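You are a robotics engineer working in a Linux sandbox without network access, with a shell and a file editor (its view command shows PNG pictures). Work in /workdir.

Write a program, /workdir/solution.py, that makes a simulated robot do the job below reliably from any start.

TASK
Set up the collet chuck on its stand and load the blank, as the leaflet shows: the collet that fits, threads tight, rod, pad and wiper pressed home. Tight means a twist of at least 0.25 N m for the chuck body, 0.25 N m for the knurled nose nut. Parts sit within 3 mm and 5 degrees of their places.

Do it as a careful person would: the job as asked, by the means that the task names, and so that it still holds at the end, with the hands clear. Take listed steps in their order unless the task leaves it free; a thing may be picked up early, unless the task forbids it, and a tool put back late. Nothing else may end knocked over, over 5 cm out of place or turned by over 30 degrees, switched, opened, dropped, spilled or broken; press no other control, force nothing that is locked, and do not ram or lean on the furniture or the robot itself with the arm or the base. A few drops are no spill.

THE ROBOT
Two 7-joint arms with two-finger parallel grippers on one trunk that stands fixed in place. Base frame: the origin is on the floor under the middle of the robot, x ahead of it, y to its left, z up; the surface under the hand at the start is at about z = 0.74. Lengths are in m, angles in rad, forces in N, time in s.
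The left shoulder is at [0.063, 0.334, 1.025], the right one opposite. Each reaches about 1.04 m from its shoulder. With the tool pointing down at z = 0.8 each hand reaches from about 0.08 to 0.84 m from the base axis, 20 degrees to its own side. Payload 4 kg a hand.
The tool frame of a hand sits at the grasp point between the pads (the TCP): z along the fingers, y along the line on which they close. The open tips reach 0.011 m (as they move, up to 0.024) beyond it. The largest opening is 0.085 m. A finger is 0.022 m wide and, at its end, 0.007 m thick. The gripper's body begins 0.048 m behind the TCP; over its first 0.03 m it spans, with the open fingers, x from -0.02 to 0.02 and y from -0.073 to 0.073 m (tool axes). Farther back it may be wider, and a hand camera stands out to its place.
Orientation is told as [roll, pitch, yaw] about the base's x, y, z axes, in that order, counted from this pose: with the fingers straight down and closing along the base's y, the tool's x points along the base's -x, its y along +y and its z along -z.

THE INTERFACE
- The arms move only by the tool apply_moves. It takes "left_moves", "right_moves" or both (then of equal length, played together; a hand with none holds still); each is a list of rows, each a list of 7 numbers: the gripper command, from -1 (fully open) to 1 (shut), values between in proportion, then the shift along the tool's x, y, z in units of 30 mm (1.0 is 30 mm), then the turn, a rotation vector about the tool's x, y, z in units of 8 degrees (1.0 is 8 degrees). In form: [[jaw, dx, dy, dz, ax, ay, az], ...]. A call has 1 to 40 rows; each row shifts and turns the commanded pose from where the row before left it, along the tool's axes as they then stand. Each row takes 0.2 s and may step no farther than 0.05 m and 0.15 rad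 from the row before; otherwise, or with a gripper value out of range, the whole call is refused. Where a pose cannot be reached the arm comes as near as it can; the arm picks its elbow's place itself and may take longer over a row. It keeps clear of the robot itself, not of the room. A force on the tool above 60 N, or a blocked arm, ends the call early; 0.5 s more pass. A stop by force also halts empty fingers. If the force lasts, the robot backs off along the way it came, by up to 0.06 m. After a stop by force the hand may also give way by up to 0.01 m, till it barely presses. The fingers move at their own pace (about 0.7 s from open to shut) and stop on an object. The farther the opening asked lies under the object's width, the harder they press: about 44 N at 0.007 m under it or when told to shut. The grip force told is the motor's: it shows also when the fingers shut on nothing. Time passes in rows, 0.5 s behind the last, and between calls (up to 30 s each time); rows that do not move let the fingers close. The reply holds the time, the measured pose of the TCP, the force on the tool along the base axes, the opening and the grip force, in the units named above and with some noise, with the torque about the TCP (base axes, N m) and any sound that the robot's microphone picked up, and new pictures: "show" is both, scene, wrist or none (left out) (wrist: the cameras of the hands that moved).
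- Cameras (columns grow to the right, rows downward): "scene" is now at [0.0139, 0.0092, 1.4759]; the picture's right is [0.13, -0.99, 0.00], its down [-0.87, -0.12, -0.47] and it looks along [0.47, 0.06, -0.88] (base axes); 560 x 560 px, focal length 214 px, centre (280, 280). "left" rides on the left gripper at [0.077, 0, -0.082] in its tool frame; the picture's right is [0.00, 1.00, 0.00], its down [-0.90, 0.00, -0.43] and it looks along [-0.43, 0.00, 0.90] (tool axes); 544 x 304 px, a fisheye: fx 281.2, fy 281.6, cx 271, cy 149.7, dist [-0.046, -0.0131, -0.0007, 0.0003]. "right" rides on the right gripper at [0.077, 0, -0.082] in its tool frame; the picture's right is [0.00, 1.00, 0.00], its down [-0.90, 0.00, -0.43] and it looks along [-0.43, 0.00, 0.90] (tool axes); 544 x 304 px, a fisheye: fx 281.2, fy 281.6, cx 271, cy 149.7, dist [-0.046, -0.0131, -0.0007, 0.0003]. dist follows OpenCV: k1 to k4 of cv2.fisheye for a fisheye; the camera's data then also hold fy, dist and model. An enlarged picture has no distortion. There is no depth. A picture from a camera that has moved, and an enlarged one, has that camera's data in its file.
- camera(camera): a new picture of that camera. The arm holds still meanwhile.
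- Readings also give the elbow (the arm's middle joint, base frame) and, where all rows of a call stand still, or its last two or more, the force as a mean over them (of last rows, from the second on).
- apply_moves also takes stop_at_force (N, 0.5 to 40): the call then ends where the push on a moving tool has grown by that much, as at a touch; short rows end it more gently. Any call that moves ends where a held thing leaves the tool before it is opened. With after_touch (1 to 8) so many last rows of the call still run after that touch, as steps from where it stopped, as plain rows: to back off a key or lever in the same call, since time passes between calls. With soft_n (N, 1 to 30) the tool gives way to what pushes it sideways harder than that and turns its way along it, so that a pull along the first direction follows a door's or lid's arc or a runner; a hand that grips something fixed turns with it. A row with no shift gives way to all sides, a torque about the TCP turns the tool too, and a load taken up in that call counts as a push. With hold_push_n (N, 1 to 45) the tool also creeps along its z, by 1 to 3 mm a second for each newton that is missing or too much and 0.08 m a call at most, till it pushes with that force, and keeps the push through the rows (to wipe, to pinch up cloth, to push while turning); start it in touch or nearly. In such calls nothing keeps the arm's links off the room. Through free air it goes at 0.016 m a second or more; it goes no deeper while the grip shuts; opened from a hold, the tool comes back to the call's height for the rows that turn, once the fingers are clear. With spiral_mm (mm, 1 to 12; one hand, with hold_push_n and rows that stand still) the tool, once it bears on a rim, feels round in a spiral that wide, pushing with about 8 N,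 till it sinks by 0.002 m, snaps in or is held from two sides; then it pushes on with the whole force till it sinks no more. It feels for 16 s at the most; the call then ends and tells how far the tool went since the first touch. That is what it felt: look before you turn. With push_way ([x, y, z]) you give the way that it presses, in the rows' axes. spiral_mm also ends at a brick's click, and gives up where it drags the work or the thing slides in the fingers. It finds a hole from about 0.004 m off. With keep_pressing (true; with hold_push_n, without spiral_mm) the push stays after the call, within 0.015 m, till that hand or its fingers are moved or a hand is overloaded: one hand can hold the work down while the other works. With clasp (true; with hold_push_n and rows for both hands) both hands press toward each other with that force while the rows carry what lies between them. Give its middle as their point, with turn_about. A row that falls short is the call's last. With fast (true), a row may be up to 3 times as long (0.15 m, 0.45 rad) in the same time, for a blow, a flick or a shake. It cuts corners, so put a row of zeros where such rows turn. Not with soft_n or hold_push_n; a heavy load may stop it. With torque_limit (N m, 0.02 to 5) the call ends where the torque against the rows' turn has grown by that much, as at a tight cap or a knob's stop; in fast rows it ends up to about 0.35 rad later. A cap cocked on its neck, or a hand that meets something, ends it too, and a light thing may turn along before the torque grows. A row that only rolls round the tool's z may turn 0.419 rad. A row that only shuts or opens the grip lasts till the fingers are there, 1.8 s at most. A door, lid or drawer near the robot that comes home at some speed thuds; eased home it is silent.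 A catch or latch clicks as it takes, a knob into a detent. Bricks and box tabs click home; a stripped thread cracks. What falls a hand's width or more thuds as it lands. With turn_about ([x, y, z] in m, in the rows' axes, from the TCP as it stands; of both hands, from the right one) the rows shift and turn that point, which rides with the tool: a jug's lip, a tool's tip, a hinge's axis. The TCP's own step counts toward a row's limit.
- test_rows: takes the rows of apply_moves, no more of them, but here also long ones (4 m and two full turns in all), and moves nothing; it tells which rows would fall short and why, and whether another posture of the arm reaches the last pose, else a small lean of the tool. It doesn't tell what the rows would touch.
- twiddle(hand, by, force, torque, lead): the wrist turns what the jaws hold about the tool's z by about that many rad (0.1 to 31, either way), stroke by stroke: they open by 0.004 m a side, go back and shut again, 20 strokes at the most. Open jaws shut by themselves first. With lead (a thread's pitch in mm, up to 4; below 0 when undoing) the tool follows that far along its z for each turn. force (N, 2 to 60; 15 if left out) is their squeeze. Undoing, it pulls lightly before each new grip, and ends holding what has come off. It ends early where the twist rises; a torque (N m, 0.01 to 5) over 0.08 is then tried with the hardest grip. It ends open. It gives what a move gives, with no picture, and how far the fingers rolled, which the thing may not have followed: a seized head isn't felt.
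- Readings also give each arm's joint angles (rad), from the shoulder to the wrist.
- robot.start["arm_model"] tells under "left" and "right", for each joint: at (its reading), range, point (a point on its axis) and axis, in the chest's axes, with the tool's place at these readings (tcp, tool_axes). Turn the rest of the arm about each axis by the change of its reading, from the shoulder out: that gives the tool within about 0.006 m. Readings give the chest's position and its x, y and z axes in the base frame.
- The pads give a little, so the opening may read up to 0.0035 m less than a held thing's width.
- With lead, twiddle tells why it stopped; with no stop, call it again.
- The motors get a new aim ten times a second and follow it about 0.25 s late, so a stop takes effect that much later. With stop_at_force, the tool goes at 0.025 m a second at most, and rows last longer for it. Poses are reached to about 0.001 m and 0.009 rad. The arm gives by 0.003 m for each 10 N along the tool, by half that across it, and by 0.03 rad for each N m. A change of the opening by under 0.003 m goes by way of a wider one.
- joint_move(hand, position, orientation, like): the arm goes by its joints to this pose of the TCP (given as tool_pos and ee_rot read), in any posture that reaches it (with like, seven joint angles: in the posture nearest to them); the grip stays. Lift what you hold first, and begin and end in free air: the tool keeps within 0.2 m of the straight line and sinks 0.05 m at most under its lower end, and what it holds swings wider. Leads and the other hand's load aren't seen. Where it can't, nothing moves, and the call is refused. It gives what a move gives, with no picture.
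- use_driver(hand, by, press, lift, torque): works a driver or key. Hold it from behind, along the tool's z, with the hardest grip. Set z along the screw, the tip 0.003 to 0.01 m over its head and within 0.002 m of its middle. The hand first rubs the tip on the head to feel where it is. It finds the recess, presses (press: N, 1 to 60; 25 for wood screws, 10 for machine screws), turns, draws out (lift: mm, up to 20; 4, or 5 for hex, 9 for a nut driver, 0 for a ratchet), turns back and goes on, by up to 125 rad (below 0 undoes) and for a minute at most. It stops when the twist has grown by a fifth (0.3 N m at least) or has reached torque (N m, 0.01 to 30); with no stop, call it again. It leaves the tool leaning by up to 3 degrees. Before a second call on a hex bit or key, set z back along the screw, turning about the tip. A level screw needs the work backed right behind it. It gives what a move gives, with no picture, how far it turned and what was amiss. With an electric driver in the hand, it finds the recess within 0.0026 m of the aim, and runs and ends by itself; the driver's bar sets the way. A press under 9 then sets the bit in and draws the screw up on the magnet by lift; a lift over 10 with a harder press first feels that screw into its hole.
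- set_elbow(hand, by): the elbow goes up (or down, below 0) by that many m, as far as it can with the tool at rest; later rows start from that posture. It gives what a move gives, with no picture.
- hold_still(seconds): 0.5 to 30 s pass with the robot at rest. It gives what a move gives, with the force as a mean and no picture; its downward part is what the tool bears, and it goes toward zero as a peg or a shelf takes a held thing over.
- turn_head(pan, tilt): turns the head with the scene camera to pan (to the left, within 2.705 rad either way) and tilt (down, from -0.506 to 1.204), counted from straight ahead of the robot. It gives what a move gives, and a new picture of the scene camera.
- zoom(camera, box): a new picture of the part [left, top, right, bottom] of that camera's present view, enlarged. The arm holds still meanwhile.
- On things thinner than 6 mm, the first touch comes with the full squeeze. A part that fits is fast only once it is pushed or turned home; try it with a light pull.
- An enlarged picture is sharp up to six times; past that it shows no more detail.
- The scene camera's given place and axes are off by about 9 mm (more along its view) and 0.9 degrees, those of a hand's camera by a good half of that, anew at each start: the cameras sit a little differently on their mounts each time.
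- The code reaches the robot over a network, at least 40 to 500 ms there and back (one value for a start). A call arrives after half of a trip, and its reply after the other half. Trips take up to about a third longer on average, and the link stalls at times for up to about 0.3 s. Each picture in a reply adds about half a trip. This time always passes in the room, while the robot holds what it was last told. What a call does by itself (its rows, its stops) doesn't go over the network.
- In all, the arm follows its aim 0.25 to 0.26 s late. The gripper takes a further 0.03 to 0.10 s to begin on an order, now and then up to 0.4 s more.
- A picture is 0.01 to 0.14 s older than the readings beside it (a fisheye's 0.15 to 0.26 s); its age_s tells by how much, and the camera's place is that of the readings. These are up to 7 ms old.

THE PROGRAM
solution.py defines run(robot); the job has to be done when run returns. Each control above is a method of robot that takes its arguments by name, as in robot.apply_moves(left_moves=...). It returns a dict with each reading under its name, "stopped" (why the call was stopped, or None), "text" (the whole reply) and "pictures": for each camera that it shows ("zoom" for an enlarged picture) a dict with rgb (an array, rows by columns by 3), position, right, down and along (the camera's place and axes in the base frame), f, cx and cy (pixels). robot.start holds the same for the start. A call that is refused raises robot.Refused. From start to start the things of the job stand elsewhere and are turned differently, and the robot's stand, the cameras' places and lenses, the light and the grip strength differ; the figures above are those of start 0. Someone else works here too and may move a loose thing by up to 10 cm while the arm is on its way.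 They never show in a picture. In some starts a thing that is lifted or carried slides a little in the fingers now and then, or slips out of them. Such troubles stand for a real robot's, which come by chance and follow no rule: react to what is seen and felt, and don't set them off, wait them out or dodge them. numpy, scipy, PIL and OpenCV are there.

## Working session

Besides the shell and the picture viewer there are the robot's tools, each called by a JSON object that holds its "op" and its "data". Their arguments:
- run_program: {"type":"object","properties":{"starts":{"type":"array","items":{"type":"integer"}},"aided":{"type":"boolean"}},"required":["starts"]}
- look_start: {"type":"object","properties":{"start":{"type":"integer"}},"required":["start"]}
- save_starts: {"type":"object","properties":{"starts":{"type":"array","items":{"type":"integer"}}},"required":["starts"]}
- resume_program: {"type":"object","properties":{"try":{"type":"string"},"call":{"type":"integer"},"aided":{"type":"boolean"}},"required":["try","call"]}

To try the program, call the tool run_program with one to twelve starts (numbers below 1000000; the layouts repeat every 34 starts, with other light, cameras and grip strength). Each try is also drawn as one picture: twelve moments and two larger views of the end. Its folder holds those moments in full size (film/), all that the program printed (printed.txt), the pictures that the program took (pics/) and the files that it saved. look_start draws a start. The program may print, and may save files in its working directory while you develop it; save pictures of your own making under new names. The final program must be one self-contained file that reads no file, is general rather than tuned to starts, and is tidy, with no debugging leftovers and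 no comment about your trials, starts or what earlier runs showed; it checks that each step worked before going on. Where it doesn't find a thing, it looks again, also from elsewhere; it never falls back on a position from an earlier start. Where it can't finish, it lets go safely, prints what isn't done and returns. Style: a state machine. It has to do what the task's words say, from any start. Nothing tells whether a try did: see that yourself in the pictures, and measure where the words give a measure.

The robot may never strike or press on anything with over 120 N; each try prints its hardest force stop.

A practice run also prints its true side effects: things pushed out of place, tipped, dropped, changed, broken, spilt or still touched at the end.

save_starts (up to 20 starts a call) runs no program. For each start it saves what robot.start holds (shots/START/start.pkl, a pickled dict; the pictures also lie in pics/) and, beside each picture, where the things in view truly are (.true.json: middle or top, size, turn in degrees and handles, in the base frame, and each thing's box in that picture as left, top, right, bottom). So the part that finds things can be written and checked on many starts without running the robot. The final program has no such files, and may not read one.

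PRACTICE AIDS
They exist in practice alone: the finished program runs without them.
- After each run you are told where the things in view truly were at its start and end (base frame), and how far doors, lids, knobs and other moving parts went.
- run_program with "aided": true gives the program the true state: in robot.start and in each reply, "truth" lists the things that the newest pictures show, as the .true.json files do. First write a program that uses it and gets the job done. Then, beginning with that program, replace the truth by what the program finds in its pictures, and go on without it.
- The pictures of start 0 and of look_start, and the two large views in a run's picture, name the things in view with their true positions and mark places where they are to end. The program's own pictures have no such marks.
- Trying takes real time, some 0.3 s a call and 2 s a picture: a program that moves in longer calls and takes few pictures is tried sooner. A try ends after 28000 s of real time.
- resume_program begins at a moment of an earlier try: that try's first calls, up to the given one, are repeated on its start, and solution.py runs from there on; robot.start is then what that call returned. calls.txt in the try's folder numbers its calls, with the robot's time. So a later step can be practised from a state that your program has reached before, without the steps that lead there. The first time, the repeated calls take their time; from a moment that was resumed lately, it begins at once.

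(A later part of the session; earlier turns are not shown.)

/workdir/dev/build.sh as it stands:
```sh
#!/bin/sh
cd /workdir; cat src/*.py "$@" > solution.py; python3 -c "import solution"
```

```bash
cd /workdir && sed -n 1,370p src/60_job.py
```

```text
# ---------------------------------------------------------------- the leaflet

class Band:
    """Where the pads bear on a part: its width there, and the heights between which the finger tips end, in mm."""

    def __init__(self, width, low=0, high=0):
        self.width, self.low, self.high = width * MM, low * MM, high * MM


@dataclass(frozen=True)
class Step:
    """One picture of the leaflet."""
    solid: Solid
    seat: float  # the height of the part's foot over the bench when it is home
    band: Band  # by which it is put on
    spare_bands: tuple = ()  # by which it may also be taken when it has fallen over
    pressed: bool = False
    pitch: float = 0.0  # of its thread

    THREAD_TURNS = 3

    @property
    def overhang(self):
        """How far the part's foot is from the TCP when it is held to be put on."""
        return self.band.low + tip_reach(self.band.width)

    def has_landed(self, pose):
        """Whether the part is down as far as it goes without being turned or pressed."""
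        return pose.foot[2] - BENCH - self.seat < self.THREAD_TURNS * self.pitch + (5.5 if self.pressed else 3.5) * MM

    def is_home(self, pose):
        return pose.foot[2] - BENCH - self.seat < (2.3 if self.pitch else 3.5) * MM

    def grips(self, pose):
        """Bands and tool axes that hold the part across its diameter, and by its ends where it lies on its side."""
        bands = [self.band, *self.spare_bands] if pose.tilt > 0.1 else [self.band]
        if abs(pose.axis[2]) > 0.6:
            plain, ways = UP * np.sign(pose.axis[2]), product(bands, np.radians(np.arange(0, 360, 10)), [0])
        else:
            plain = unit(at_height(pose.axis, 0))
            headings = np.arctan2(plain[1], plain[0]) + np.array([0, np.pi])
            ways = [*product(bands, headings, np.arange(-2, 3) * 0.2),
                    *product([Band(self.solid.height / MM)], headings + np.pi / 2, [0])]
        frame = rot(swing(plain, pose.axis))
        return [(band, frame @ rot(roll * plain) @ tool_axes(yaw, lean))
                for (band, yaw, roll), lean in product(ways, np.arange(-10, 11) * 0.1)]

    def grip_position(self, pose, axes, band):
        """Where a tool with these axes has the part's axis cross the leading corner of its pads, above the bench."""
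        across, closing, along = axes.T
        if by_the_ends(pose.into(pose.foot, axes)):
            end, onward = self.solid.middle(pose) + (self.solid.radius - 2 * MM) * along, along
        elif along @ pose.axis < 0.3:
            end, onward = pose.along(band.low), -pose.axis
        else:
            end, onward = pose.along(band.high), pose.axis
        sine, cosine = across @ onward, along @ onward
        tip = end - 7 * MM * sine / max(cosine, abs(sine)) * across + 5 * MM * abs(sine) * along
        tip -= ((tip - end) @ onward + Arm.FINGER_HALF_WIDTH * abs(sine)) * onward
        position = tip - tip_reach(band.width) * along
        sunk = max(0, (1.5 + 8 * abs(closing[2])) * MM - headroom(Arm.hull(band.width)[:1], position, axes))
        upward = unit(UP - closing[2] * closing)
        return position + sunk / upward[2] * upward + min(sunk, 3 * MM) * (onward - (onward @ upward) * upward)

    def pinched(self, held, band):
        """Whether the pads close on the band of the part so held, and on nothing else of it."""
        if clearance(Arm.hull(band.width + 3 * MM), np.zeros(3), np.eye(3), held.place(self.solid.shell)) < MM:
            return False
        axis = np.outer(np.arange(0, self.solid.height, MM), UP)
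        across, _, along = held.place(axis).T
        depths = np.minimum(Arm.FINGER_HALF_WIDTH - np.abs(across), tip_reach(band.width) - along)
        on_band = self.solid.depths(axis + [band.width / 2 - MM, 0, 0]) > 0
        return depths.min() > 0 if by_the_ends(held) else np.sum(depths[on_band] > 1.5 * MM) >= 3

    def laying(self, held):
        """The most upright way to lay down the part so held: its tilt, the tool's lean and the TCP's place."""
        slant = np.arctan2(held.axis[0], -held.axis[2])
        ways = [(tilt, slant - np.copysign(tilt, slant)) for tilt in self.solid.rests]
        for tilt, lean in [(self.solid.rests[1], 0.0)] if by_the_ends(held) else ways:
            axes = tool_axes(0, lean)
            position = (BENCH + self.solid.rest_height(tilt)) * UP - axes @ self.solid.middle(held)
            if abs(lean) < 1.1 and headroom(Arm.hull(self.band.width)[2:], position, axes) > 8 * MM:
                return tilt, lean, position
        return None


def by_the_ends(held):
    """Whether a part with this pose in the tool's frame has its axis on the line on which the fingers close."""
    return abs(held.axis[1]) > 0.5


STEPS = (
    Step(ROD, 48 * MM, Band(12, 24.5, 42), (Band(12, 29, 42), Band(22, 11, 26)), pressed=True),
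    Step(PAD, 82 * MM, Band(21, 2.5, 12), pressed=True),
    Step(SPACER, 40 * MM, Band(56, 2, 8)),
    Step(BODY, 50 * MM, Band(54, 22, 40), pitch=3.5 * MM),
    Step(RED_COLLET, 88 * MM, Band(43, 26, 37)),
    Step(BLANK, 96 * MM, Band(25, 40, 68), (Band(25, 24, 46),), pressed=True),
    Step(THRUST_RING, 124 * MM, Band(43, 2, 7)),
    Step(NUT, 103.5 * MM, Band(58, 8, 29), pitch=1.5 * MM),
    Step(WIPER, 133.5 * MM, Band(42, 7, 12), pressed=True),
)


# ---------------------------------------------------------------- the job

@dataclass(order=True)
class Grasp:
    cost: float
    arm: Arm = field(compare=False)
    part: Pose = field(compare=False)
    axes: np.ndarray = field(compare=False)
    band: Band = field(compare=False)
    opening: float = field(compare=False)


class State(Enum):
    SURVEY = auto()
    CALIBRATE = auto()
    NEXT_STEP = auto()
    LOCATE = auto()
    SEARCH = auto()
    PICK = auto()
    INSPECT = auto()
    SET_DOWN = auto()
    ALIGN = auto()
    INSERT = auto()
    PRESS = auto()
    SCREW = auto()
    VERIFY = auto()
    RECOVER = auto()
    WITHDRAW = auto()
    DONE = auto()


class Job:
    """The state machine. Each state is the method of the same name, and returns the next state."""

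    MOST_TROUBLES, MOST_STATES = 8, 80  # for one step
    RISE = 50 * MM  # this far above a grip, the finger tips are clear of the part
    PLAY, LEAST_PLAY = 16 * MM, 5 * MM  # how much wider than a part the fingers open
    MARGIN = 20 * MM  # how far a travelling hand and its load stay from everything
    TIGHT, AMPLY_TIGHT = 0.3, 0.5  # N m; the pads of a weak gripper slip between the two

    def __init__(self, robot):
        self.link = Link(robot)
        self.arms = [Arm(self.link, side) for side in ("left", "right")]
        self.bench = Bench()
        self.scene_axes, self.scene_error = np.eye(3), np.zeros(6)
        self.step = None
        self.held = None  # the pose of the part in the tool's frame
        self.held_width = 0.0
        self.tried = []  # the grasps tried in this step
        self.last_seen = None  # where the part was when it was last seen or felt
        self.aim = None  # the stand's axis, as seen past the part in the hand
        self.fastened = False
        self.states = self.troubles = self.troubles_with_grip = 0

    def run(self):
        state = State.SURVEY
        while state is not State.DONE:
            self.states += 1
            if self.states > self.MOST_STATES or self.troubles > self.MOST_TROUBLES:
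                state = State.WITHDRAW
            try:
                state = getattr(self, state.name.lower())()
            except (Trouble, ValueError, IndexError, cv2.error) as trouble:
                print(f"{state.name}: {trouble}")
                self.troubles += 1
                state = State.DONE if state is State.WITHDRAW else State.RECOVER
        missing = [step.solid.name for step in STEPS if step.solid not in self.bench.seats]
        print(f"Not done: {', '.join(missing)}." if missing else "The chuck is set up and the blank is loaded.")

    # States

    def survey(self):
        """Finds the stand, the loose things and the wall with the head camera."""
        for arm in self.arms:
            arm.park()
        views = self.scene_views(pan=0.15 * (-1) ** self.troubles * min(self.troubles, 2))
        stand = max((match for view in views for match in view.search(STAND)), default=None)
        if not stand or stand.score < FAINTLY_SEEN:
            raise Trouble("the stand is not in sight")
        self.bench.stand = stand.pose
        self.bench.observe(views)
        self.bench.find_wall(views)
        self.scene_axes = views[0].axes
        return State.CALIBRATE

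    def calibrate(self):
        """Shows the stand to each hand camera from several sides, which tells how the camera is mounted."""
        middle = self.bench.stand.along(40 * MM)
        for arm in sorted(self.arms, key=lambda arm: -length(middle - arm.shoulder)):
            self.use(arm)
            views, poses = [], []
            mirrored = arm.spin > np.pi
            for spin, distance, lean in ((0.8, 0.18, 0), (1.2, 0.11, 0.3), (2.4, 0.1, 0), (3.9, 0.1, 0)):
                self.travel(*arm.view_pose(middle, distance, 2 * np.pi - spin if mirrored else spin, lean))
                view = arm.picture(middle, 0.085)
                match = max(view.search(STAND), default=None)
                if match:
                    match = view.fit(STAND, view.settle(STAND, match.pose).pose, 6 * MM * np.eye(3), 0.01 * LEVEL)
                if not match or match.score < SEEN:
                    raise Trouble(f"the {arm.side} camera does not show the stand")
                views.append(view)
                poses.append(match.pose)
                middle = at_height(match.pose.foot, middle[2])
            arm.mount_error, arm.stand = calibrate(views, poses)
        shift = self.arm.stand.foot - self.bench.stand.foot
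        self.scene_error[:3] += shift @ self.scene_axes
        self.bench.shift(shift)
        return State.NEXT_STEP

    def next_step(self):
        self.step = next((step for step in STEPS if step.solid not in self.bench.seats), None)
        self.states = self.troubles = 0
        self.fastened, self.tried = False, []
        return State.LOCATE if self.step else State.WITHDRAW

    def locate(self):
        """Looks from above at the part, where it should stand, and at its neighbours."""
        solid = self.step.solid
        self.last_seen = solid.middle(self.bench.loose.get(solid, self.bench.stand))
        if solid not in self.bench.loose or self.bench.loose[solid].tilt > 0.1:
            return State.SEARCH
        grasp = self.plan_grasp()
        self.use(grasp.arm)
        view = self.look_at(self.last_seen, self.arm.spin_at(self.last_seen, grasp.axes), 0.15, 0.2)
        if solid in self.bench.observe([view]):
            return State.PICK
        del self.bench.loose[solid]
        return State.SEARCH

    def search(self):
        """Examines one likely place after another till the part is found, however it lies."""
        solid, visited = self.step.solid, []
        left_there = bool(self.bench.loose.pop(solid, None))
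        self.bench.lost = solid
        for place in self.leads(left_there):
            if all(apart(place, other) > 20 * MM for other in visited):
                visited.append(place)
                match = self.examine(place)
                if match.score > SEEN and self.bench.accessible(solid.middle(match.pose)):
                    pose = self.bench.loose[solid] = solid.righted(match.pose)
                    self.bench.lost, self.last_seen = None, solid.middle(pose)
                    return State.VERIFY if self.engaged(pose) else State.PICK
        print(f"SEARCH: the {solid.name} is not to be found")
        return State.WITHDRAW

    def pick(self):
        """Grasps the part, looking again from just above it and before the fingers shut."""
        step, grasp = self.step, self.plan_grasp()
        self.use(grasp.arm)
        arm, pose, axes = self.arm, grasp.part, grasp.axes
        self.tried.append(grasp)
        arm.opening = grasp.opening
        self.travel(step.grip_position(pose, axes, grasp.band) + self.RISE * UP, axes)
        for rise, go in ((10 * MM, arm.move), (0, arm.steer)):
            seen = self.look_again(pose)
            pose, axes = seen, rot(swing(pose.axis, seen.axis)) @ axes
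            go(step.grip_position(pose, axes, grasp.band) + rise * UP, axes)
        arm.grip(0)
        if abs(arm.read("width") - grasp.band.width + MM) > 3.5 * MM:
            raise Trouble(f"the fingers did not close on the {step.solid.name}")
        self.held, self.held_width = pose.into(arm.position, arm.axes), arm.read("width")
        self.fastened, self.troubles_with_grip = False, 0
        del self.bench.loose[step.solid]
        return State.INSPECT

    def inspect(self):
        """Lifts the part and sees whether this hand can put it on as it holds it."""
        step = self.step
        self.lift_clear()
        self.look_at_held()
        slid = self.held.foot[2] - step.overhang
        secure = -2 * MM < slid < 0.4 * (step.solid.height - step.band.low)
        return State.ALIGN if secure and self.held_straight() and self.assembles(self.arm) else State.SET_DOWN

    def set_down(self):
        """Puts the part on a free spot, as upright as may be, where a hand can take it anew."""
        self.lift_clear()
        position, axes = self.plan_spot()
        self.carry(position + 14 * MM * UP, axes)
        self.arm.lower(26 * MM, 4)
        self.bench.loose[self.step.solid] = self.held.out_of(position, axes)
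        self.let_go()
        return State.LOCATE

    def align(self):
        """Carries the part over the stack and centres it there by sight."""
        arm, top = self.arm, self.bench.top
        upright = arm.upright_at(arm.stand.foot, arm.spin)
        self.carry(*self.tool_for(Pose.upright(arm.stand.foot, top + self.MARGIN), upright))
        self.look_at_held()
        if not self.held_straight():
            raise Trouble(f"the {self.step.solid.name} has turned in the fingers")
        self.aim = self.look_at_stand().foot
        arm.steer(*self.tool_for(Pose.upright(self.aim, top + 3 * MM), upright))
        return State.INSERT

    def insert(self):
        """Lowers the part along the stand's axis till it has landed, feeling round where it catches on an edge."""
        arm, step = self.arm, self.step
        self.link.sound = ""
        for force, feel_round in ((7, False), (10, False), (10, True), (10, True)):
            if feel_round:
                arm.play([arm.row()] * 3, hold_push_n=10, spiral_mm=3)
            self.lower_held(force)
            if not step.has_landed(self.held_pose()):
                self.look_at_held()
            if step.has_landed(self.held_pose()):
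                break
        else:
            raise Trouble(f"the {step.solid.name} does not go down")
        self.bench.loose[step.solid] = Pose(at_height(self.aim, self.held_pose().foot[2]), UP)
        if step.pitch:
            return State.SCREW
        if step.pressed and not self.link.sound.endswith("snap"):
            arm.lower(12 * MM, 18)
        self.let_go()
        self.fastened = self.link.sound.endswith("snap")
        return State.VERIFY

    def press(self):
        """Presses on the part's top face with the finger tips, astride of the blank where that stands out."""
        arm, step = self.arm, self.step
        arm.opening = 2 * BLANK.radius + 5 * MM if BLANK in self.bench.seats else 0
        face = BENCH + step.seat + step.solid.height + tip_reach(arm.opening)
        upright = arm.upright_at(arm.stand.foot, arm.spin)
        self.travel(at_height(arm.stand.foot, face + 35 * MM), upright)
        arm.steer(at_height(arm.stand.foot, face + 23 * MM), upright)
        self.fastened = arm.lower(60 * MM, 28) and abs(arm.position[2] - face) < 2 * MM
        arm.move(arm.position + 30 * MM * UP)
        return State.VERIFY

    def screw(self):
        """Turns the part down its thread till it is tight, and confirms that with a further, harder stroke."""
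        arm, step = self.arm, self.step
        upright = arm.upright_at(arm.stand.foot, arm.spin)
        grip = step.grip_position(self.bench.loose[step.solid], upright, step.band)
        self.held, arm.opening = None, step.band.width + self.PLAY
        if length(arm.position - grip) > 5 * MM:
            arm.grip(arm.opening)
            self.travel(grip + self.RISE * UP, upright)
            arm.steer(grip, upright)
        if self.fastened:  # tight before it is home: the thread has not taken properly
            arm.twist(-2 * np.pi, 2 * self.AMPLY_TIGHT, step.pitch)
        for _ in range(Step.THREAD_TURNS + 3):
            self.fastened = (arm.twist(2 * np.pi, self.TIGHT, step.pitch)
                             and any(arm.twist(0.7, torque, step.pitch) for torque in (self.AMPLY_TIGHT, self.TIGHT)))
            if self.fastened or apart(arm.position, grip) > 5 * MM:
                break
        self.let_go()
        return State.VERIFY

    def verify(self):
        """Sees whether the part is home."""
        step = self.step
        match = self.look_at_stack()
        if match.score < SEEN or not self.engaged(match.pose):
            raise Trouble(f"the {step.solid.name} does not sit on the stand")
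        self.bench.loose[step.solid] = Pose(at_height(self.arm.stand.foot, match.pose.foot[2]), UP)
        if (step.pitch or step.pressed) and not (self.fastened and step.is_home(match.pose)):
            return State.SCREW if step.pitch else State.PRESS
        del self.bench.loose[step.solid]
        self.bench.seats[step.solid] = step.seat
        return State.NEXT_STEP

    def recover(self):
```

```bash
cd /workdir && sed -n 370,710p src/60_job.py; cat dev/logger.py dev/ha.py dev/pics.py
```

```text
    def recover(self):
        """Takes up the step again from how things now are."""
        if not self.step:
            return State.SURVEY
        if self.gripping():
            self.troubles_with_grip += 1
            if self.troubles_with_grip <= 3:
                return State.INSPECT if self.troubles_with_grip == 1 else State.SET_DOWN
            self.lower_in_place()
        if self.held:
            self.last_seen = self.step.solid.middle(self.held_pose())
        self.let_go()
        return State.SEARCH

    def withdraw(self):
        """Sets down what is held, on a free spot or else straight below, and takes the hand away."""
        if self.gripping():
            with suppress(Trouble):
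                self.set_down()
        if self.gripping():
            self.lower_in_place()
        if self.step:
            self.let_go()
        if self.bench.stand:
            self.rest()
        return State.DONE

    # Looking

    def scene_views(self, pan=0.0):
        """Enlarged views from the head that cover the bench within the arms' reach."""
        whole = View(self.link.call("turn_head", pan=pan, tilt=0.9)["pictures"]["scene"])
        points = np.array([(x, y, BENCH) for x in (0.48, 0.8) for y in (-0.48, -0.16, 0.16, 0.48)])
        return [self.link.zoom("scene", pixel, 0.2 * whole.focal / depth, self.scene_error)
                for pixel, depth in zip(whole.project(points), (points - whole.eye) @ whole.axes[:, 2])]

    def look_at(self, point, spin, distance, radius):
        """A view of this much around the point, from this distance or as near as there is room."""
        self.arm.opening = Arm.MAX_OPENING
        obstacles, hull = self.bench.obstacles(), self.hull()
        for farther in np.arange(0, 0.2, 0.02):
            pose = self.arm.view_pose(point, distance + farther, spin)
            if clearance(hull, *pose, obstacles) > self.MARGIN:
                break
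        self.travel(*pose)
        return self.arm.picture(point, radius)

    def leads(self, left_there):
        """Places where the lost part may be: at or near where it last was, on the stack, then all over the bench."""
        def sightings_around(place, spin, count):
            self.use_nearer(place)
            return self.bench.sightings([self.look_at(at_height(place, BENCH), spin, 0.18, 0.2)], count)

        stand = self.arm.stand.foot
        if apart(self.last_seen, stand) < 30 * MM:
            yield stand
        if left_there:
            yield self.last_seen
        yield from sightings_around(self.last_seen, self.arm.spin, 3)
        yield self.last_seen
        self.rest()
        yield from self.bench.sightings(self.scene_views(), 3)
        yield stand
        yield from (stand + rot(UP * angle) @ [STAND.radius, 0, 0] for angle in np.arange(8) * np.pi / 4)
        grid = lattice((LEVEL[0], 0.2, 0.2), (LEVEL[1], 0.48, 0.24)) + [0.55, 0, 0]
        for number, place in enumerate(sorted(grid, key=lambda place: apart(place, self.last_seen))):
            yield from sightings_around(place, (2.0, 4.3)[number % 2], 1)

    def examine(self, place):
        """The best match of the part near this place, from two sides."""
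        solid = self.step.solid
        self.use_nearer(place)
        arm, low, high = self.arm, 0.0, 15 * MM
        if apart(place, arm.stand.foot) < 10 * MM:
            low, high = self.step.seat - 20 * MM, self.bench.top
        low, high = at_height(place, BENCH + low), at_height(place, BENCH + high + solid.extent)
        middle, first = (low + high) / 2, np.clip(arm.spin, 1.0, 5.3)
        wide_views, close_views = [], []
        for spin in (first, first + np.copysign(1.8, np.pi - first)):
            wide_views.append(self.look_at(middle, spin, 0.1, 0.15))
            close_views.append(arm.picture(middle, solid.extent + 45 * MM))
        for view in wide_views:
            view.disregard(pose.place(thing.shell) for thing, pose in self.bench.loose.items())
        return identify(solid, wide_views, close_views, low, high, self.bench.around(place, arm.stand))

    def look_again(self, pose):
        """The loose part's pose, from a close view of where it was last seen."""
        solid = self.step.solid
        others = self.bench.around(pose.foot, self.arm.stand, without=solid)
        view = self.arm.picture(solid.middle(pose), solid.extent + 25 * MM)
        shifts = level_grid(6 * MM, 0.4 * MM)
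        match, *rivals = (view.fit(solid, view.best_match(solid, [way], shifts, others).pose, *SLIDING, others)
                          for way in solid.ways_round(pose))
        if match.score < FAINTLY_SEEN:
            raise Trouble(f"the {solid.name} is not where it was")
        if any(rival.score > match.score + 0.05 for rival in rivals):
            raise Trouble(f"the {solid.name} is the other way round")
        self.bench.loose[solid], self.last_seen = match.pose, solid.middle(match.pose)
        return match.pose

    def look_at_held(self):
        """Measures how the part sits between the fingers: as it did, or slid, or swung."""
        arm, solid, last = self.arm, self.step.solid, self.held_pose()
        across, closing, along = arm.axes.T
        others = self.bench.stack(arm.stand) if last.foot[2] < BENCH + self.bench.top and self.over_stack(last) else []
        view = arm.picture(solid.middle(last), solid.extent + 25 * MM)
        if not self.gripping():
            raise Trouble(f"the {solid.name} has left the fingers")
        pinch = arm.position + (tip_reach(arm.read("width")) - 5 * MM) * along
        slides = lattice((across, 7 * MM, 0.6 * MM), (closing, 2.5 * MM, 0.5 * MM), (along, 20 * MM, MM))
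        guesses = (([0], lattice((across, 1.2 * MM, 0.4 * MM), (closing, 4 * MM, 0.4 * MM)), 0.0),
                   ([0], slides + 9 * MM * along, 0.0),
                   (np.arange(-6, 7) * 0.08, slides + 9 * MM * along, 0.05))
        best = Match(0.0, last)
        for angles, shifts, swinging in guesses:
            match = view.best_match(solid, [last.turned(closing * angle, pinch) for angle in angles], shifts, others)
            match = view.fit(solid, match.pose, np.array([across, closing, 2 * along]) * MM,
                             np.array([swinging * closing]), others)
            if match.score > best.score + 0.03:
                best = match
        if best.score < FAINTLY_SEEN:
            raise Trouble(f"the {solid.name} does not show between the fingers")
        self.held, self.last_seen = best.pose.into(arm.position, arm.axes), solid.middle(best.pose)

    def look_at_stand(self):
        """The stand's pose, seen past the part in the hand."""
        arm = self.arm
        view = arm.picture(arm.stand.along(30 * MM), 0.08)
        others = self.bench.stack(arm.stand)[1:] + [(self.step.solid, self.held_pose())]
        match = view.fit(STAND, arm.stand, np.eye(3) * MM, others=others)
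        return match.pose if match.score > SEEN else arm.stand

    def look_at_stack(self):
        """The best match of the part on the stand's axis."""
        arm, step = self.arm, self.step
        home = Pose.upright(arm.stand.foot, step.seat)
        top = max(self.bench.top, step.seat + step.solid.height)
        arm.opening = Arm.MAX_OPENING
        self.travel(*arm.view_pose(arm.stand.along(top), 45 * MM, arm.spin))
        view = arm.picture(step.solid.middle(home), step.solid.extent + 25 * MM)
        others = self.bench.stack(arm.stand)
        shifts = lattice((UP, 14 * MM, 0.7 * MM), *((way, 1.5 * MM, 0.5 * MM) for way in LEVEL)) + 10 * MM * UP
        match = view.best_match(step.solid, [home], shifts, others)
        return view.fit(step.solid, match.pose, np.diag([0.5, 0.5, 2]) * MM, 0.01 * LEVEL, others)

    # Judging and planning

    def gripping(self):
        return bool(self.held) and self.arm.read("width") > 0.5 * self.held_width

    def held_straight(self):
        return self.held.axis[2] < -np.cos(0.06) and abs(self.held.foot[0]) < 3 * MM

    def held_pose(self):
        return self.held.out_of(self.arm.position, self.arm.axes)

    def over_stack(self, pose):
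        return apart(self.step.solid.middle(pose), self.arm.stand.foot) < 20 * MM

    def engaged(self, pose):
        """Whether the part sits squarely on the stack, so that no more than turning or pressing is left."""
        return pose.tilt < 0.06 and apart(pose.foot, self.arm.stand.foot) < 4 * MM and self.step.has_landed(pose)

    def assembles(self, arm):
        """Whether the arm reaches over the stack with the part upright."""
        height = BENCH + self.bench.top + self.MARGIN + self.step.overhang
        return arm.reaches(at_height(arm.stand.foot, height), TOOL_DOWN)

    def tool_for(self, goal, axes):
        """The tool pose, with axes near these, that brings the held part to the goal."""
        axes = rot(swing(axes @ self.held.axis, goal.axis)) @ axes
        return goal.foot - axes @ self.held.foot, axes

    def hull(self):
        """The boxes around the working hand and its load, or around its fingers as they are and as they are told."""
        boxes = Arm.hull(self.arm.read("width"))
        if not self.held:
            return np.concatenate([boxes, Arm.hull(self.arm.opening)[:3]])
        shell = self.held.place(self.step.solid.shell)
        return np.concatenate([boxes, [np.transpose([shell.min(axis=0), shell.max(axis=0)])]])

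    def plan_grasp(self):
        """The grasp with room for the hand that leaves the fewest further moves."""
        grasp = min(self.grasps(self.bench.loose[self.step.solid]), default=None)
        if not grasp:
            raise Trouble(f"no hand gets at the {self.step.solid.name}")
        return grasp

    def grasps(self, part):
        """The grasps of the part at this pose for which there is reach and room."""
        step, solid = self.step, self.step.solid
        poses = [part, solid.reversed(part)] if solid.reversible and part.tilt > 1 else [part]
        obstacles = self.bench.obstacles(without=solid)
        obstacles = obstacles[np.linalg.norm(obstacles - part.foot, axis=1) < 0.35]
        for pose, (band, axes) in ((pose, grip) for pose in poses for grip in step.grips(pose)):
            position = step.grip_position(pose, axes, band)
            above, held = position + self.RISE * UP, pose.into(position, axes)
            arms = [arm for arm in self.arms if arm.reaches(position, axes) and arm.reaches(above, axes)
                    and Arm.SPIN_RANGE[0] < arm.spin_at(position, axes) < Arm.SPIN_RANGE[1]]
            hull = Arm.hull(band.width + self.LEAST_PLAY)
            laying = arms and headroom(hull[2:], position, axes) > 8 * MM and step.laying(held)
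            if not laying or not step.pinched(held, band):
                continue
            tilt, slant, _ = laying
            room = min(clearance(hull, place, axes, obstacles) for place in np.linspace(position, above, 3))
            opening = min(band.width + min(self.LEAST_PLAY + room, self.PLAY), Arm.MAX_OPENING)
            repeated = sum(length(grasp.part.foot - pose.foot) < 5 * MM and length(grasp.axes - axes) < 0.5
                           for grasp in self.tried)
            for arm in arms if room > 0 else []:
                spin, direct = arm.spin_at(position, axes), tilt == 0 and abs(slant) < 0.05 and self.assembles(arm)
                further_moves = 3 * (not direct) + 6 * tilt + 3 * by_the_ends(held) + 2 * repeated
                awkwardness = (3 * max(abs(slant), length(split_axes(axes)[1])) + 2 * arm.stretch(position, axes)
                               + 4 * abs(axes[2, 1]) + 0.5 * (arm is not self.arm)
                               + 0.1 * abs(spin - arm.spin) + 0.05 * abs(spin - np.pi))
                tightness = max(13 * MM - room, 0) ** 2 / (4 * MM) ** 2 - 20 * room
                yield Grasp(further_moves + awkwardness + tightness, arm, pose, axes, band, opening)

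    def plan_spot(self):
        """The tool pose that puts the held part on a free spot where it can well be taken again."""
        solid, obstacles, hull, options = self.step.solid, self.bench.obstacles(), self.hull(), []
        for cost, position, axes in sorted(self.spots(obstacles), key=lambda spot: spot[0]):
            new = all(apart(position, other) + 0.05 * length(axes - turned) > 0.08 for _, other, turned in options)
            if new and clearance(hull, position, axes, obstacles) > 30 * MM:
                grasps = self.grasps(solid.righted(self.held.out_of(position, axes)))
                options.append((3 * cost + min((grasp.cost for grasp in grasps), default=100), position, axes))
            if len(options) == 6:
                break
        if not options:
            raise Trouble("there is no free spot within reach")
        return min(options, key=lambda option: option[0])[1:]

    def spots(self, obstacles):
        """Tool poses, each with a cost, that lay the held part down within reach of the hand that takes it next."""
        arm, laying = self.arm, self.step.laying(self.held)
        taker = arm if self.assembles(arm) else min(self.arms, key=lambda each: apart(each.stand.foot, each.shoulder))
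        if not laying:
            raise Trouble(f"the {self.step.solid.name} cannot be laid down as it is held")
        tilt, lean, offset = laying
        for spot in lattice((LEVEL[0], 0.18, 0.03), (LEVEL[1], 0.45, 0.03)) + [0.54, 0, 0]:
            room = np.linalg.norm((obstacles - spot)[:, :2], axis=1).min()
            if room < 0.06 or not taker.reaches(at_height(spot, BENCH + 0.25), TOOL_DOWN):
                continue
            outward = at_height(spot - arm.shoulder, 0)
            for spin in np.linspace(0.8, 5.5, 13):
                yaw = arm.bearing(spot) - spin
                position, axes = spot + rot(UP * yaw) @ offset, tool_axes(yaw, lean)
                if arm.reaches(position, axes) and arm.reaches(position + 0.1 * UP, axes):
                    hard_to_raise = abs(unit(outward) @ axes @ self.held.axis) + 3 * abs(length(outward) - 0.5)
                    cost = (length(position - arm.position) + length(position - arm.stand.foot)
                            + 20 * max(0.11 - room, 0) + 0.1 * abs(spin - arm.spin) + tilt * hard_to_raise)
                    yield cost, position, axes

    # Moving

    def use(self, arm):
        """Makes this the working arm, in its usual posture; the other one rests."""
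        if arm is not self.arm or arm.contorted:
            self.rest()
            self.arm = arm

    def use_nearer(self, place):
        self.use(min(self.arms, key=lambda arm: max(apart(place, arm.shoulder), 0.6) - 0.06 * (arm is self.arm)))

    def rest(self):
        """Takes the empty hand to the side of the bench; a contorted arm goes there by its joints, from high up."""
        arm = self.arm
        if arm.contorted:
            arm.rise(arm.rest[2] - arm.position[2])
            arm.park()
        elif length(arm.position - arm.rest) > 0.02:
            self.travel(arm.rest, arm.upright_at(arm.rest, arm.spin))

    def travel(self, position, axes):
        """Takes the empty hand to the pose: up as far as need be to clear everything, across, and down."""
        arm, step = self.arm, 35 * MM
        heights = self.least_heights(arm.line(position, axes, 15 * MM), self.bench.obstacles())
        height = max(*heights, min(arm.position[2], position[2]))
        line = arm.line(position, axes, step)
        across = [(arm.within_reach(at_height(place, height), turned), turned) for place, turned in line]
        arm.follow([line[0], *across, line[-1]], step)

    def carry(self, position, axes):
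        """Takes the held part to the pose gently and low: round what is in the way, or else over it."""
        arm, step = self.arm, 16 * MM
        line = arm.line(position, axes, 0.8 * step)
        places, turns = map(np.array, zip(*line))
        detours = self.bench.detours(places, self.step.solid.radius + 15 * MM + self.MARGIN)
        places = next((way for way in detours if all(map(arm.reaches, way[1:-1], turns[1:-1]))), places)
        obstacles = np.concatenate([self.bench.obstacles(), self.bench.over_stand()])
        heights = maximum_filter1d(self.least_heights(zip(places, turns), obstacles), 3)
        across = [(arm.within_reach(at_height(place, height), turned), turned)
                  for place, height, turned in zip(places, heights, turns)]
        arm.follow([line[0], *across, line[-1]], step)

    def least_heights(self, poses, obstacles):
        hull = self.hull()
        return [least_height(hull, *pose, obstacles, self.MARGIN) for pose in poses]

    def lift_clear(self):
        """Lifts the held part off the bench, or squares it with the stack and draws it off that."""
        arm, solid, pose = self.arm, self.step.solid, self.held_pose()
        on_stack = self.over_stack(pose)
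        if on_stack and 0.06 < pose.tilt < 0.8:
            highest_on_foot = pose.foot[2] + solid.radius * np.sin(pose.tilt)
            arm.move(*self.tool_for(Pose(at_height(arm.stand.foot, highest_on_foot), UP), arm.axes), step=4 * MM)
        lowest = self.held_pose().place(solid.shell)[:, 2].min()
        rise = BENCH + self.bench.top * on_stack + self.MARGIN - lowest
        if rise > 5 * MM:
            arm.move(arm.within_reach(arm.position + rise * UP, arm.axes), step=10 * MM)

    def lower_held(self, force):
        """Lowers the held part, keeping it on the stand's axis, till it bears with this force."""
        arm, step = self.arm, self.step
        limit = arm.push + force
        for _ in range(20):
            foot = self.held_pose().foot
            free = length(arm.read("contact_force")[:2]) < 3
            touched = arm.lower(8 * MM, max(limit - arm.push, 1), aside=at_height(self.aim - foot, 0) * free)
            if not self.gripping():
                raise Trouble(f"the {step.solid.name} has left the fingers")
            if touched or self.held_pose().foot[2] < BENCH + step.seat - 5 * MM:
                break

    def lower_in_place(self):
        """Lowers the held part till it rests on whatever is below."""
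        self.arm.lower(self.arm.position[2] - BENCH, 4)

    def let_go(self):
        """Opens the fingers and lifts them clear of the part."""
        arm = self.arm
        self.held = None
        arm.grip(arm.opening or min(max(self.step.band.width, arm.read("width")) + self.PLAY, Arm.MAX_OPENING))
        arm.rise(self.RISE)


def run(robot):
    Job(robot).run()


import pickle, traceback, time as _time
S=['']
def run(robot):
    np.set_printoptions(suppress=True,linewidth=200,precision=1)
    F=open('log.txt','w'); N=[0]; T={}; EV=[]
    def log(*a): print(*a,file=F,flush=True)
    for t in robot.start.get('truth') or []: T[t['name']]=t
    job=Job(robot); call0=Link.call
    def tru():
        if not job.step: return ''
        t=next((t for n,t in T.items() if n.endswith(job.step.solid.name)),None)
        return t and f"| T {np.array(t['centre'])*1000-[0,0,740]} tilt {t['tilt']} yaw {t['yaw']}"
    def call(self,control,**kw):
        N[0]+=1; r=call0(self,control,**kw)
        for t in r.get('truth') or []:
            o=T.get(t['name'])
            if o and 'carton' not in t['name'] and length(np.subtract(o['centre'],t['centre']))>.0025 and not((job.held or S[0]=='screw') and t['name'].endswith(job.step.solid.name)): log('      MOVED',t['name'],o['centre'],t['centre'],t['tilt'])
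            T[t['name']]=t
        a=next((a for a in job.arms if a.side+'_moves' in kw or kw.get('hand')==a.side),None)
        if a:
            ex=[l[:150] for l in r['text'].split('\n') if not l.startswith(("left_","right_","chest","head","time")) and "joints allow" not in l]
            log(f"  #{N[0]} {r['time']} {a.side[0]} {control[:5]}{len(kw.get(a.side+'_moves',[]))}",*[f'{k[:9]}={v}' for k,v in kw.items() if k in('stop_at_force','hold_push_n','torque_limit')],'p',a.position*1000-[0,0,740],'spin %.1f lean %.3f'%(a.spin,length(split_axes(a.axes)[1])),'F',np.array(a.read('contact_force')),'w',round(a.read('width')*1000,1),*([a.read('finger_force')] if S[0]=='inspect' else []),*ex,*(['J',np.array(a.read('joint angles'))] if len(kw.get(a.side+'_moves',[0]*99))>12 else []))
        if control=='zoom':
            a=job.arm
            EV.append(dict(n=N[0],state=S[0],why=[f.name for f in traceback.extract_stack()][-5:-2],cam=kw['camera'],pic={k:v for k,v in r['pictures']['zoom'].items() if k!='rgb'},pose=(a.position,a.axes),width=a.read('width'),mount=a.mount_error if kw['camera']!='scene' else job.scene_error.copy(),stand=a.stand and a.stand.foot,truth=dict(T),loose={s.name:(p.foot,p.axis) for s,p in job.bench.loose.items()},part=job.step and job.step.solid.name,held=job.held and (job.held.foot,job.held.axis)))
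        return r
    Link.call=call
    def wrap(name):
        f=getattr(Job,name)
        def g(self):
            S[0]=name; log('==',name.upper(),job.step.solid.name if job.step else '',f'(call {N[0]}) cpu {_time.process_time():.0f}')
            try: r=f(self)
            except Trouble as e: log('!! TROUBLE',e,tru()); raise
            if name=='calibrate':
                for a in job.arms: log('   cal',a.mount_error*1000,a.stand.foot*1000)
            if name=='survey': log('   missing',[s.name for s in LOOSE if s not in job.bench.loose])
            return r
        setattr(Job,name,g)
    for s in State:
        if s is not State.DONE: wrap(s.name.lower())
    fit0=View.fit
    def fit(self,solid,*a,**k):
        m=fit0(self,solid,*a,**k)
        if S[0]=='search': return m
        h=m.pose.into(job.arm.position,job.arm.axes)
        log(f'    @{N[0]} fit',solid.name[-10:],round(m.score,2),m.pose.along(solid.height/2 if solid is not STAND else 0)*1000-[0,0,740],'tilt %.1f'%np.degrees(m.pose.tilt),'tool',h.foot*1000,tru() if solid is not STAND else ''); return m
    View.fit=fit
    ex0=Job.examine
    def examine(self,place):
        t=_time.process_time(); m=ex0(self,place); so=job.step.solid
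        if m.pose is None: m.pose=Pose(np.zeros(3),UP)
        for e in EV[-4:]: e.update(place=place,seats={s.name:v for s,v in job.bench.seats.items()},result=(m.score,m.pose.foot,m.pose.axis))
        log(f'    @{N[0]} examine',place[:2]*1000,round(m.score,2),so.middle(m.pose)*1000-[0,0,740],'tilt %.1f'%np.degrees(m.pose.tilt),tru(),'cpu %.0f'%(_time.process_time()-t)); return m
    Job.examine=examine
    if 'DEV' in globals(): DEV(job,robot,log,T)
    try: job.run()
    except Exception: log('CRASH',traceback.format_exc()); print('CRASH')
    finally: pickle.dump(EV,open('ev.pkl','wb')); F.close()


def DEV(job,robot,log,T):
    rng=np.random.default_rng(int(abs(sum(robot.start['left_tool_pos']))*1e5)+SEED)
    done=set(); al,ex=Job.align,Job.examine
    def align(self):
        arm,so=self.arm,self.step.solid
        if so in done or self.troubles or rng.random()>(1 if so in (PAD,WIPER) else PDROP): done.add(so); return al(self)
        done.add(so); S[0]='align'
        d=rng.uniform(0,.008) if rng.random()<PSTACK else rng.uniform(.015,.08); way=unit(at_height(arm.position-arm.stand.foot,0))
        if apart(arm.stand.foot+way*d,arm.shoulder)>.66: way=-way
        log('== DROP',so.name,round(d*1000))
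        p,A=self.tool_for(Pose.upright(arm.stand.foot+way*d,self.bench.top+20*MM),arm.upright_at(arm.stand.foot,arm.spin))
        self.carry(p,rot(rng.normal(0,.03,3)*[1,1,0])@A)
        self.last_seen=arm.position; self.held=None; arm.grip(min(.085,self.step.band.width+.03)); self.link.call('hold_still',seconds=1)
        return State.RECOVER
    def examine(self,place):
        if next(t for n,t in T.items() if n.endswith(self.step.solid.name))['centre'][2]<.7:
            self.troubles=99; raise Trouble('FLOOR')
        return ex(self,place)
    Job.align,Job.examine=align,examine
SEED,PDROP,PSTACK=2,.3,.15
exec(open('/workdir/dev/common.py').read())
# usage: pics.py cols size run:calls ...
cols,S=int(sys.argv[1]),int(sys.argv[2]); ims=[]
for a in sys.argv[3:]:
    r,c=a.split(':'); rg=[[int(x) for x in (p.split('-')*2)[:2]] for p in c.split(',')]
    for e in events(r):
        if any(lo<=e['n']<=hi for lo,hi in rg):
            im=cv2.imread(e['file'])[...,::-1].copy(); cv2.putText(im,f"{r[9:]}: {e['n']} {e['state']}",(2,22),0,.8,(255,0,255),2); ims.append(im)
tile(ims,cols,S)
```

```bash
cd /workdir && dev/build.sh && for s in 56 57; do echo ---- $s; grep -E "DROP|examine|TROUBLE|joint0|CRASH|MOVED" runs/029_start$s/log.txt | cut -c1-200 | head -40; cat runs/029_start$s/printed.txt | tail -5; done
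```

```text
---- 56
  #1 3.7 l joint0 p [330.2 580.3 300.6] spin 1.0 lean 0.002 F [0.2 0.5 0.5] w 85.2 J [-0.7  0.2  0.   1.7 -0.   1.3 -2.2]
  #2 8.4 r joint0 p [ 330.1 -580.2  300. ] spin 1.0 lean 0.003 F [0.3 0.1 0.5] w 85.1 J [-0.8  0.2 -0.   1.7  0.   1.3  2.2]
== DROP stop rod 17
      MOVED bronze thrust ring [0.611, 0.201, 0.744] [0.604, 0.213, 0.744] 0
      MOVED stop rod [0.638, 0.126, 0.846] [0.601, 0.205, 0.752] 72
    @50 examine [646.1 110.5] 0.0 [   0.    0. -718.] tilt 0.0 | T [601. 205.  12.] tilt 72 yaw 175.0 cpu 15
    @58 examine [683.2  88.1] 0.3 [687.9 104.4  44.2] tilt 97.6 | T [601. 205.  12.] tilt 72 yaw 175.0 cpu 13
    @64 examine [684.  149.2] 0.23 [677.  142.8  32.1] tilt 59.0 | T [601. 205.  12.] tilt 72 yaw 175.0 cpu 11
    @70 examine [652.5 151.2] 0.19 [677.3 135.8  48.3] tilt 8.6 | T [601. 205.  12.] tilt 72 yaw 175.0 cpu 11
    @86 examine [626.7 159.4] 0.18 [646.9 154.2  36.4] tilt 116.1 | T [601. 205.  12.] tilt 72 yaw 175.0 cpu 14
    @92 examine [643.5  71.1] 0.0 [   0.    0. -718.] tilt 0.0 | T [601. 205.  12.] tilt 72 yaw 175.0 cpu 12
    @98 examine [587.7 140.4] 0.0 [   0.    0. -718.] tilt 0.0 | T [601. 205.  12.] tilt 72 yaw 175.0 cpu 10
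    @104 examine [708.1 110.5] 0.21 [691.  108.8  41.3] tilt 112.0 | T [601. 205.  12.] tilt 72 yaw 175.0 cpu 10
    @110 examine [646.1 172.5] 0.23 [664.4 152.1  36.2] tilt 59.2 | T [601. 205.  12.] tilt 72 yaw 175.0 cpu 11
    @116 examine [602.2 154.3] 0.19 [631.  151.6  37.5] tilt 115.4 | T [601. 205.  12.] tilt 72 yaw 175.0 cpu 11
    @122 examine [584.1 110.5] 0.19 [607.9 119.4  50.1] tilt 20.3 | T [601. 205.  12.] tilt 72 yaw 175.0 cpu 10
    @128 examine [602.2  66.6] 0.18 [598.5  74.1  29.1] tilt 73.3 | T [601. 205.  12.] tilt 72 yaw 175.0 cpu 11
    @134 examine [646.1  48.5] 0.18 [629.3  65.4  46.2] tilt 81.6 | T [601. 205.  12.] tilt 72 yaw 175.0 cpu 11
    @140 examine [689.9  66.6] 0.17 [688.6  95.8  55.6] tilt 104.2 | T [601. 205.  12.] tilt 72 yaw 175.0 cpu 11
    @148 examine [690.2 127.9] 0.29 [688.1 108.7  41.4] tilt 97.2 | T [601. 205.  12.] tilt 72 yaw 175.0 cpu 12
    @160 examine [622.   58.2] 0.17 [625.6  68.8  32.5] tilt 117.7 | T [601. 205.  12.] tilt 72 yaw 175.0 cpu 11
    @168 examine [244.3 234.5] 0.18 [243.2 232.6  10.5] tilt 102.6 | T [601. 205.  12.] tilt 72 yaw 175.0 cpu 10
    @176 examine [243.2 -14.9] 0.11 [226.2 -28.7  35.6] tilt 101.3 | T [601. 205.  12.] tilt 72 yaw 175.0 cpu 10
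    @189 examine [ 430.5 -487.5] 0.08 [ 416.1 -485.    10.5] tilt 102.6 | T [601. 205.  12.] tilt 72 yaw 175.0 cpu 14
    @197 examine [847.3 -98.1] 0.28 [869.  -84.4   9.8] tilt 102.6 | T [601. 205.  12.] tilt 72 yaw 175.0 cpu 13
    @206 examine [225.8 438.2] 0.18 [243.3 443.4  21.1] tilt 111.0 | T [601. 205.  12.] tilt 72 yaw 175.0 cpu 12
    @214 examine [ 241.7 -248.5] 0.14 [ 242.4 -234.1   20.6] tilt 51.0 | T [601. 205.  12.] tilt 72 yaw 175.0 cpu 11
    @227 examine [ 417.  -541.3] 0.08 [ 430.2 -554.    10.2] tilt 102.6 | T [601. 205.  12.] tilt 72 yaw 175.0 cpu 14
SEARCH: the stop rod is not to be found
Not done: stop rod, brass stop pad, blue spacer ring, chuck body, red band collet, sleeve blank, bronze thrust ring, knurled nose nut, orange wiper ring.
---- 57
  #1 4.0 l joint0 p [329.7 580.  299.7] spin 1.0 lean 0.003 F [-0.6 -0.4  0.6] w 85.2 J [-0.7  0.2  0.1  1.7 -0.   1.3 -2.2]
  #2 6.7 r joint0 p [ 329.8 -580.3  299.9] spin 5.3 lean 0.000 F [-0.2 -0.4 -0.2] w 85.0 J [-0.7  0.2  0.   1.7 -0.   1.3 -2.1]
== DROP stop rod 6
      MOVED stop rod [0.645, 0.117, 0.846] [0.668, -0.076, 0.76] 75
      MOVED stop rod [0.668, -0.076, 0.76] [0.719, -0.163, 0.75] 103
    @67 examine [645.6 110.2] 0.0 [   0.    0. -718.] tilt 0.0 | T [ 719. -163.   10.] tilt 103 yaw 66.0 cpu 17
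    @75 examine [682.4 146. ] 0.18 [677.8 150.1  48.5] tilt 114.2 | T [ 719. -163.   10.] tilt 103 yaw 66.0 cpu 11
    @81 examine [626.1 143.8] 0.12 [604.  127.8  21.6] tilt 100.5 | T [ 719. -163.   10.] tilt 103 yaw 66.0 cpu 11
    @87 examine [670.7  80.3] 0.0 [   0.    0. -718.] tilt 0.0 | T [ 719. -163.   10.] tilt 103 yaw 66.0 cpu 12
    @103 examine [ 721.1 -165.9] 0.54 [ 718.4 -162.8   10.4] tilt 102.6 | T [ 719. -163.   10.] tilt 103 yaw 66.0 cpu 11
      MOVED red band collet [0.69, -0.183, 0.761] [0.692, -0.193, 0.761] 0
      MOVED stop rod [0.359, -0.09, 0.751] [0.357, -0.093, 0.75] 103
    @125 examine [360. -90.] 0.61 [357.7 -93.1  10.6] tilt 102.6 | T [357. -93.  10.] tilt 103 yaw 127.0 cpu 11
    @146 examine [360. -90.] 0.66 [361.6 -89.5  10.8] tilt 102.6 | T [361. -89.  10.] tilt 102 yaw -52.0 cpu 11
== DROP brass stop pad 40
      MOVED brass stop pad [0.604, 0.111, 0.859] [0.529, 0.116, 0.747] 0
    @215 examine [529.3 115.6] 0.8 [529.9 115.7   7.1] tilt 0.0 | T [529. 116.   7.] tilt 0 yaw 97.0 cpu 2
!! TROUBLE stopped in row 13 (left hand): the held thing left the tool; the commanded pose is now the measured one | T [498.  61.   7.] tilt 180 yaw 158.0
    @238 examine [498.7  61.1] 0.76 [498.4  61.1   6.9] tilt 180.0 | T [498.  61.   7.] tilt 180 yaw 158.0 cpu 2
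      MOVED brass stop pad [0.48, 0.151, 0.755] [0.472, 0.153, 0.75] 90
    @258 examine [480. 150.] 0.75 [471.6 152.9  10.3] tilt 90.0 | T [471. 153.  11.] tilt 90 yaw 156.0 cpu 2
    @282 examine [480. 150.] 0.77 [479.  150.2  10.5] tilt 90.0 | T [479. 150.  11.] tilt 90 yaw 156.0 cpu 2
== DROP blue spacer ring 48
    @342 examine [726.  213.9] 0.91 [726.2 215.3   4.8] tilt 0.0 | T [726. 215.   5.] tilt 0 yaw -86.0 cpu 2
!! TROUBLE stopped in row 13 (right hand): the held thing left the tool; the commanded pose is now the measured one | T [494. 130.  24.] tilt 21 yaw 37.0
      MOVED red band collet [0.494, 0.13, 0.764] [0.495, 0.121, 0.761] 0
    @423 examine [494.6 121.8] 0.76 [494.2 121.5  20.1] tilt 0.0 | T [495. 121.  21.] tilt 0 yaw 38.0 cpu 3
      MOVED red band collet [0.495, 0.121, 0.761] [0.421, 0.095, 0.761] 0
!! TROUBLE the red band collet is not where it was | T [421.  95.  21.] tilt 0 yaw 39.0
    @434 examine [494.2 121.5] 0.09 [464.7 105.5  19.9] tilt 76.5 | T [421.  95.  21.] tilt 0 yaw 39.0 cpu 21
    @442 examine [420.8  94.3] 0.72 [421.5  95.4  20.5] tilt 0.0 | T [421.  95.  21.] tilt 0 yaw 39.0 cpu 3
== DROP sleeve blank 59
      MOVED slim sleeve blank [0.626, 0.055, 0.923] [0.622, 0.05, 0.788] 69
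    @496 examine [614.1  34.1] 0.28 [612.   31.   12.1] tilt 93.4 | T [622.  50.  48.] tilt 69 yaw -170.0 cpu 15
    @502 examine [626.2  55.1] 0.2 [612.3  33.4  22. ] tilt 83.0 | T [622.  50.  48.] tilt 69 yaw -170.0 cpu 14
    @518 examine [619.9 135.3] 0.15 [608.2 133.9  53.2] tilt 49.2 | T [622.  50.  48.] tilt 69 yaw -170.0 cpu 11
    @524 examine [820.  -61.7] 0.23 [848.  -75.9  19.5] tilt 89.5 | T [622.  50.  48.] tilt 69 yaw -170.0 cpu 12
      MOVED chuck leaflet [0.901, 0.1, 0.873] [0.904, 0.103, 0.873] 0
    @530 examine [873.8 358.2] 0.11 [894.8 328.5  12.5] tilt 90.0 | T [622.  50.  48.] tilt 69 yaw -170.0 cpu 11
    @536 examine [645.6 110.2] 0.17 [647.8  96.7 166.2] tilt 39.6 | T [622.  50.  48.] tilt 69 yaw -170.0 cpu 20
ALIGN: stopped in row 10 (left hand): the held thing left the tool; the commanded pose is now the measured one
SET_DOWN: stopped in row 13 (right hand): the held thing left the tool; the commanded pose is now the measured one
PICK: the red band collet is not where it was
SEARCH: the sleeve blank is not to be found
Not done: sleeve blank, bronze thrust ring, knurled nose nut, orange wiper ring.
```

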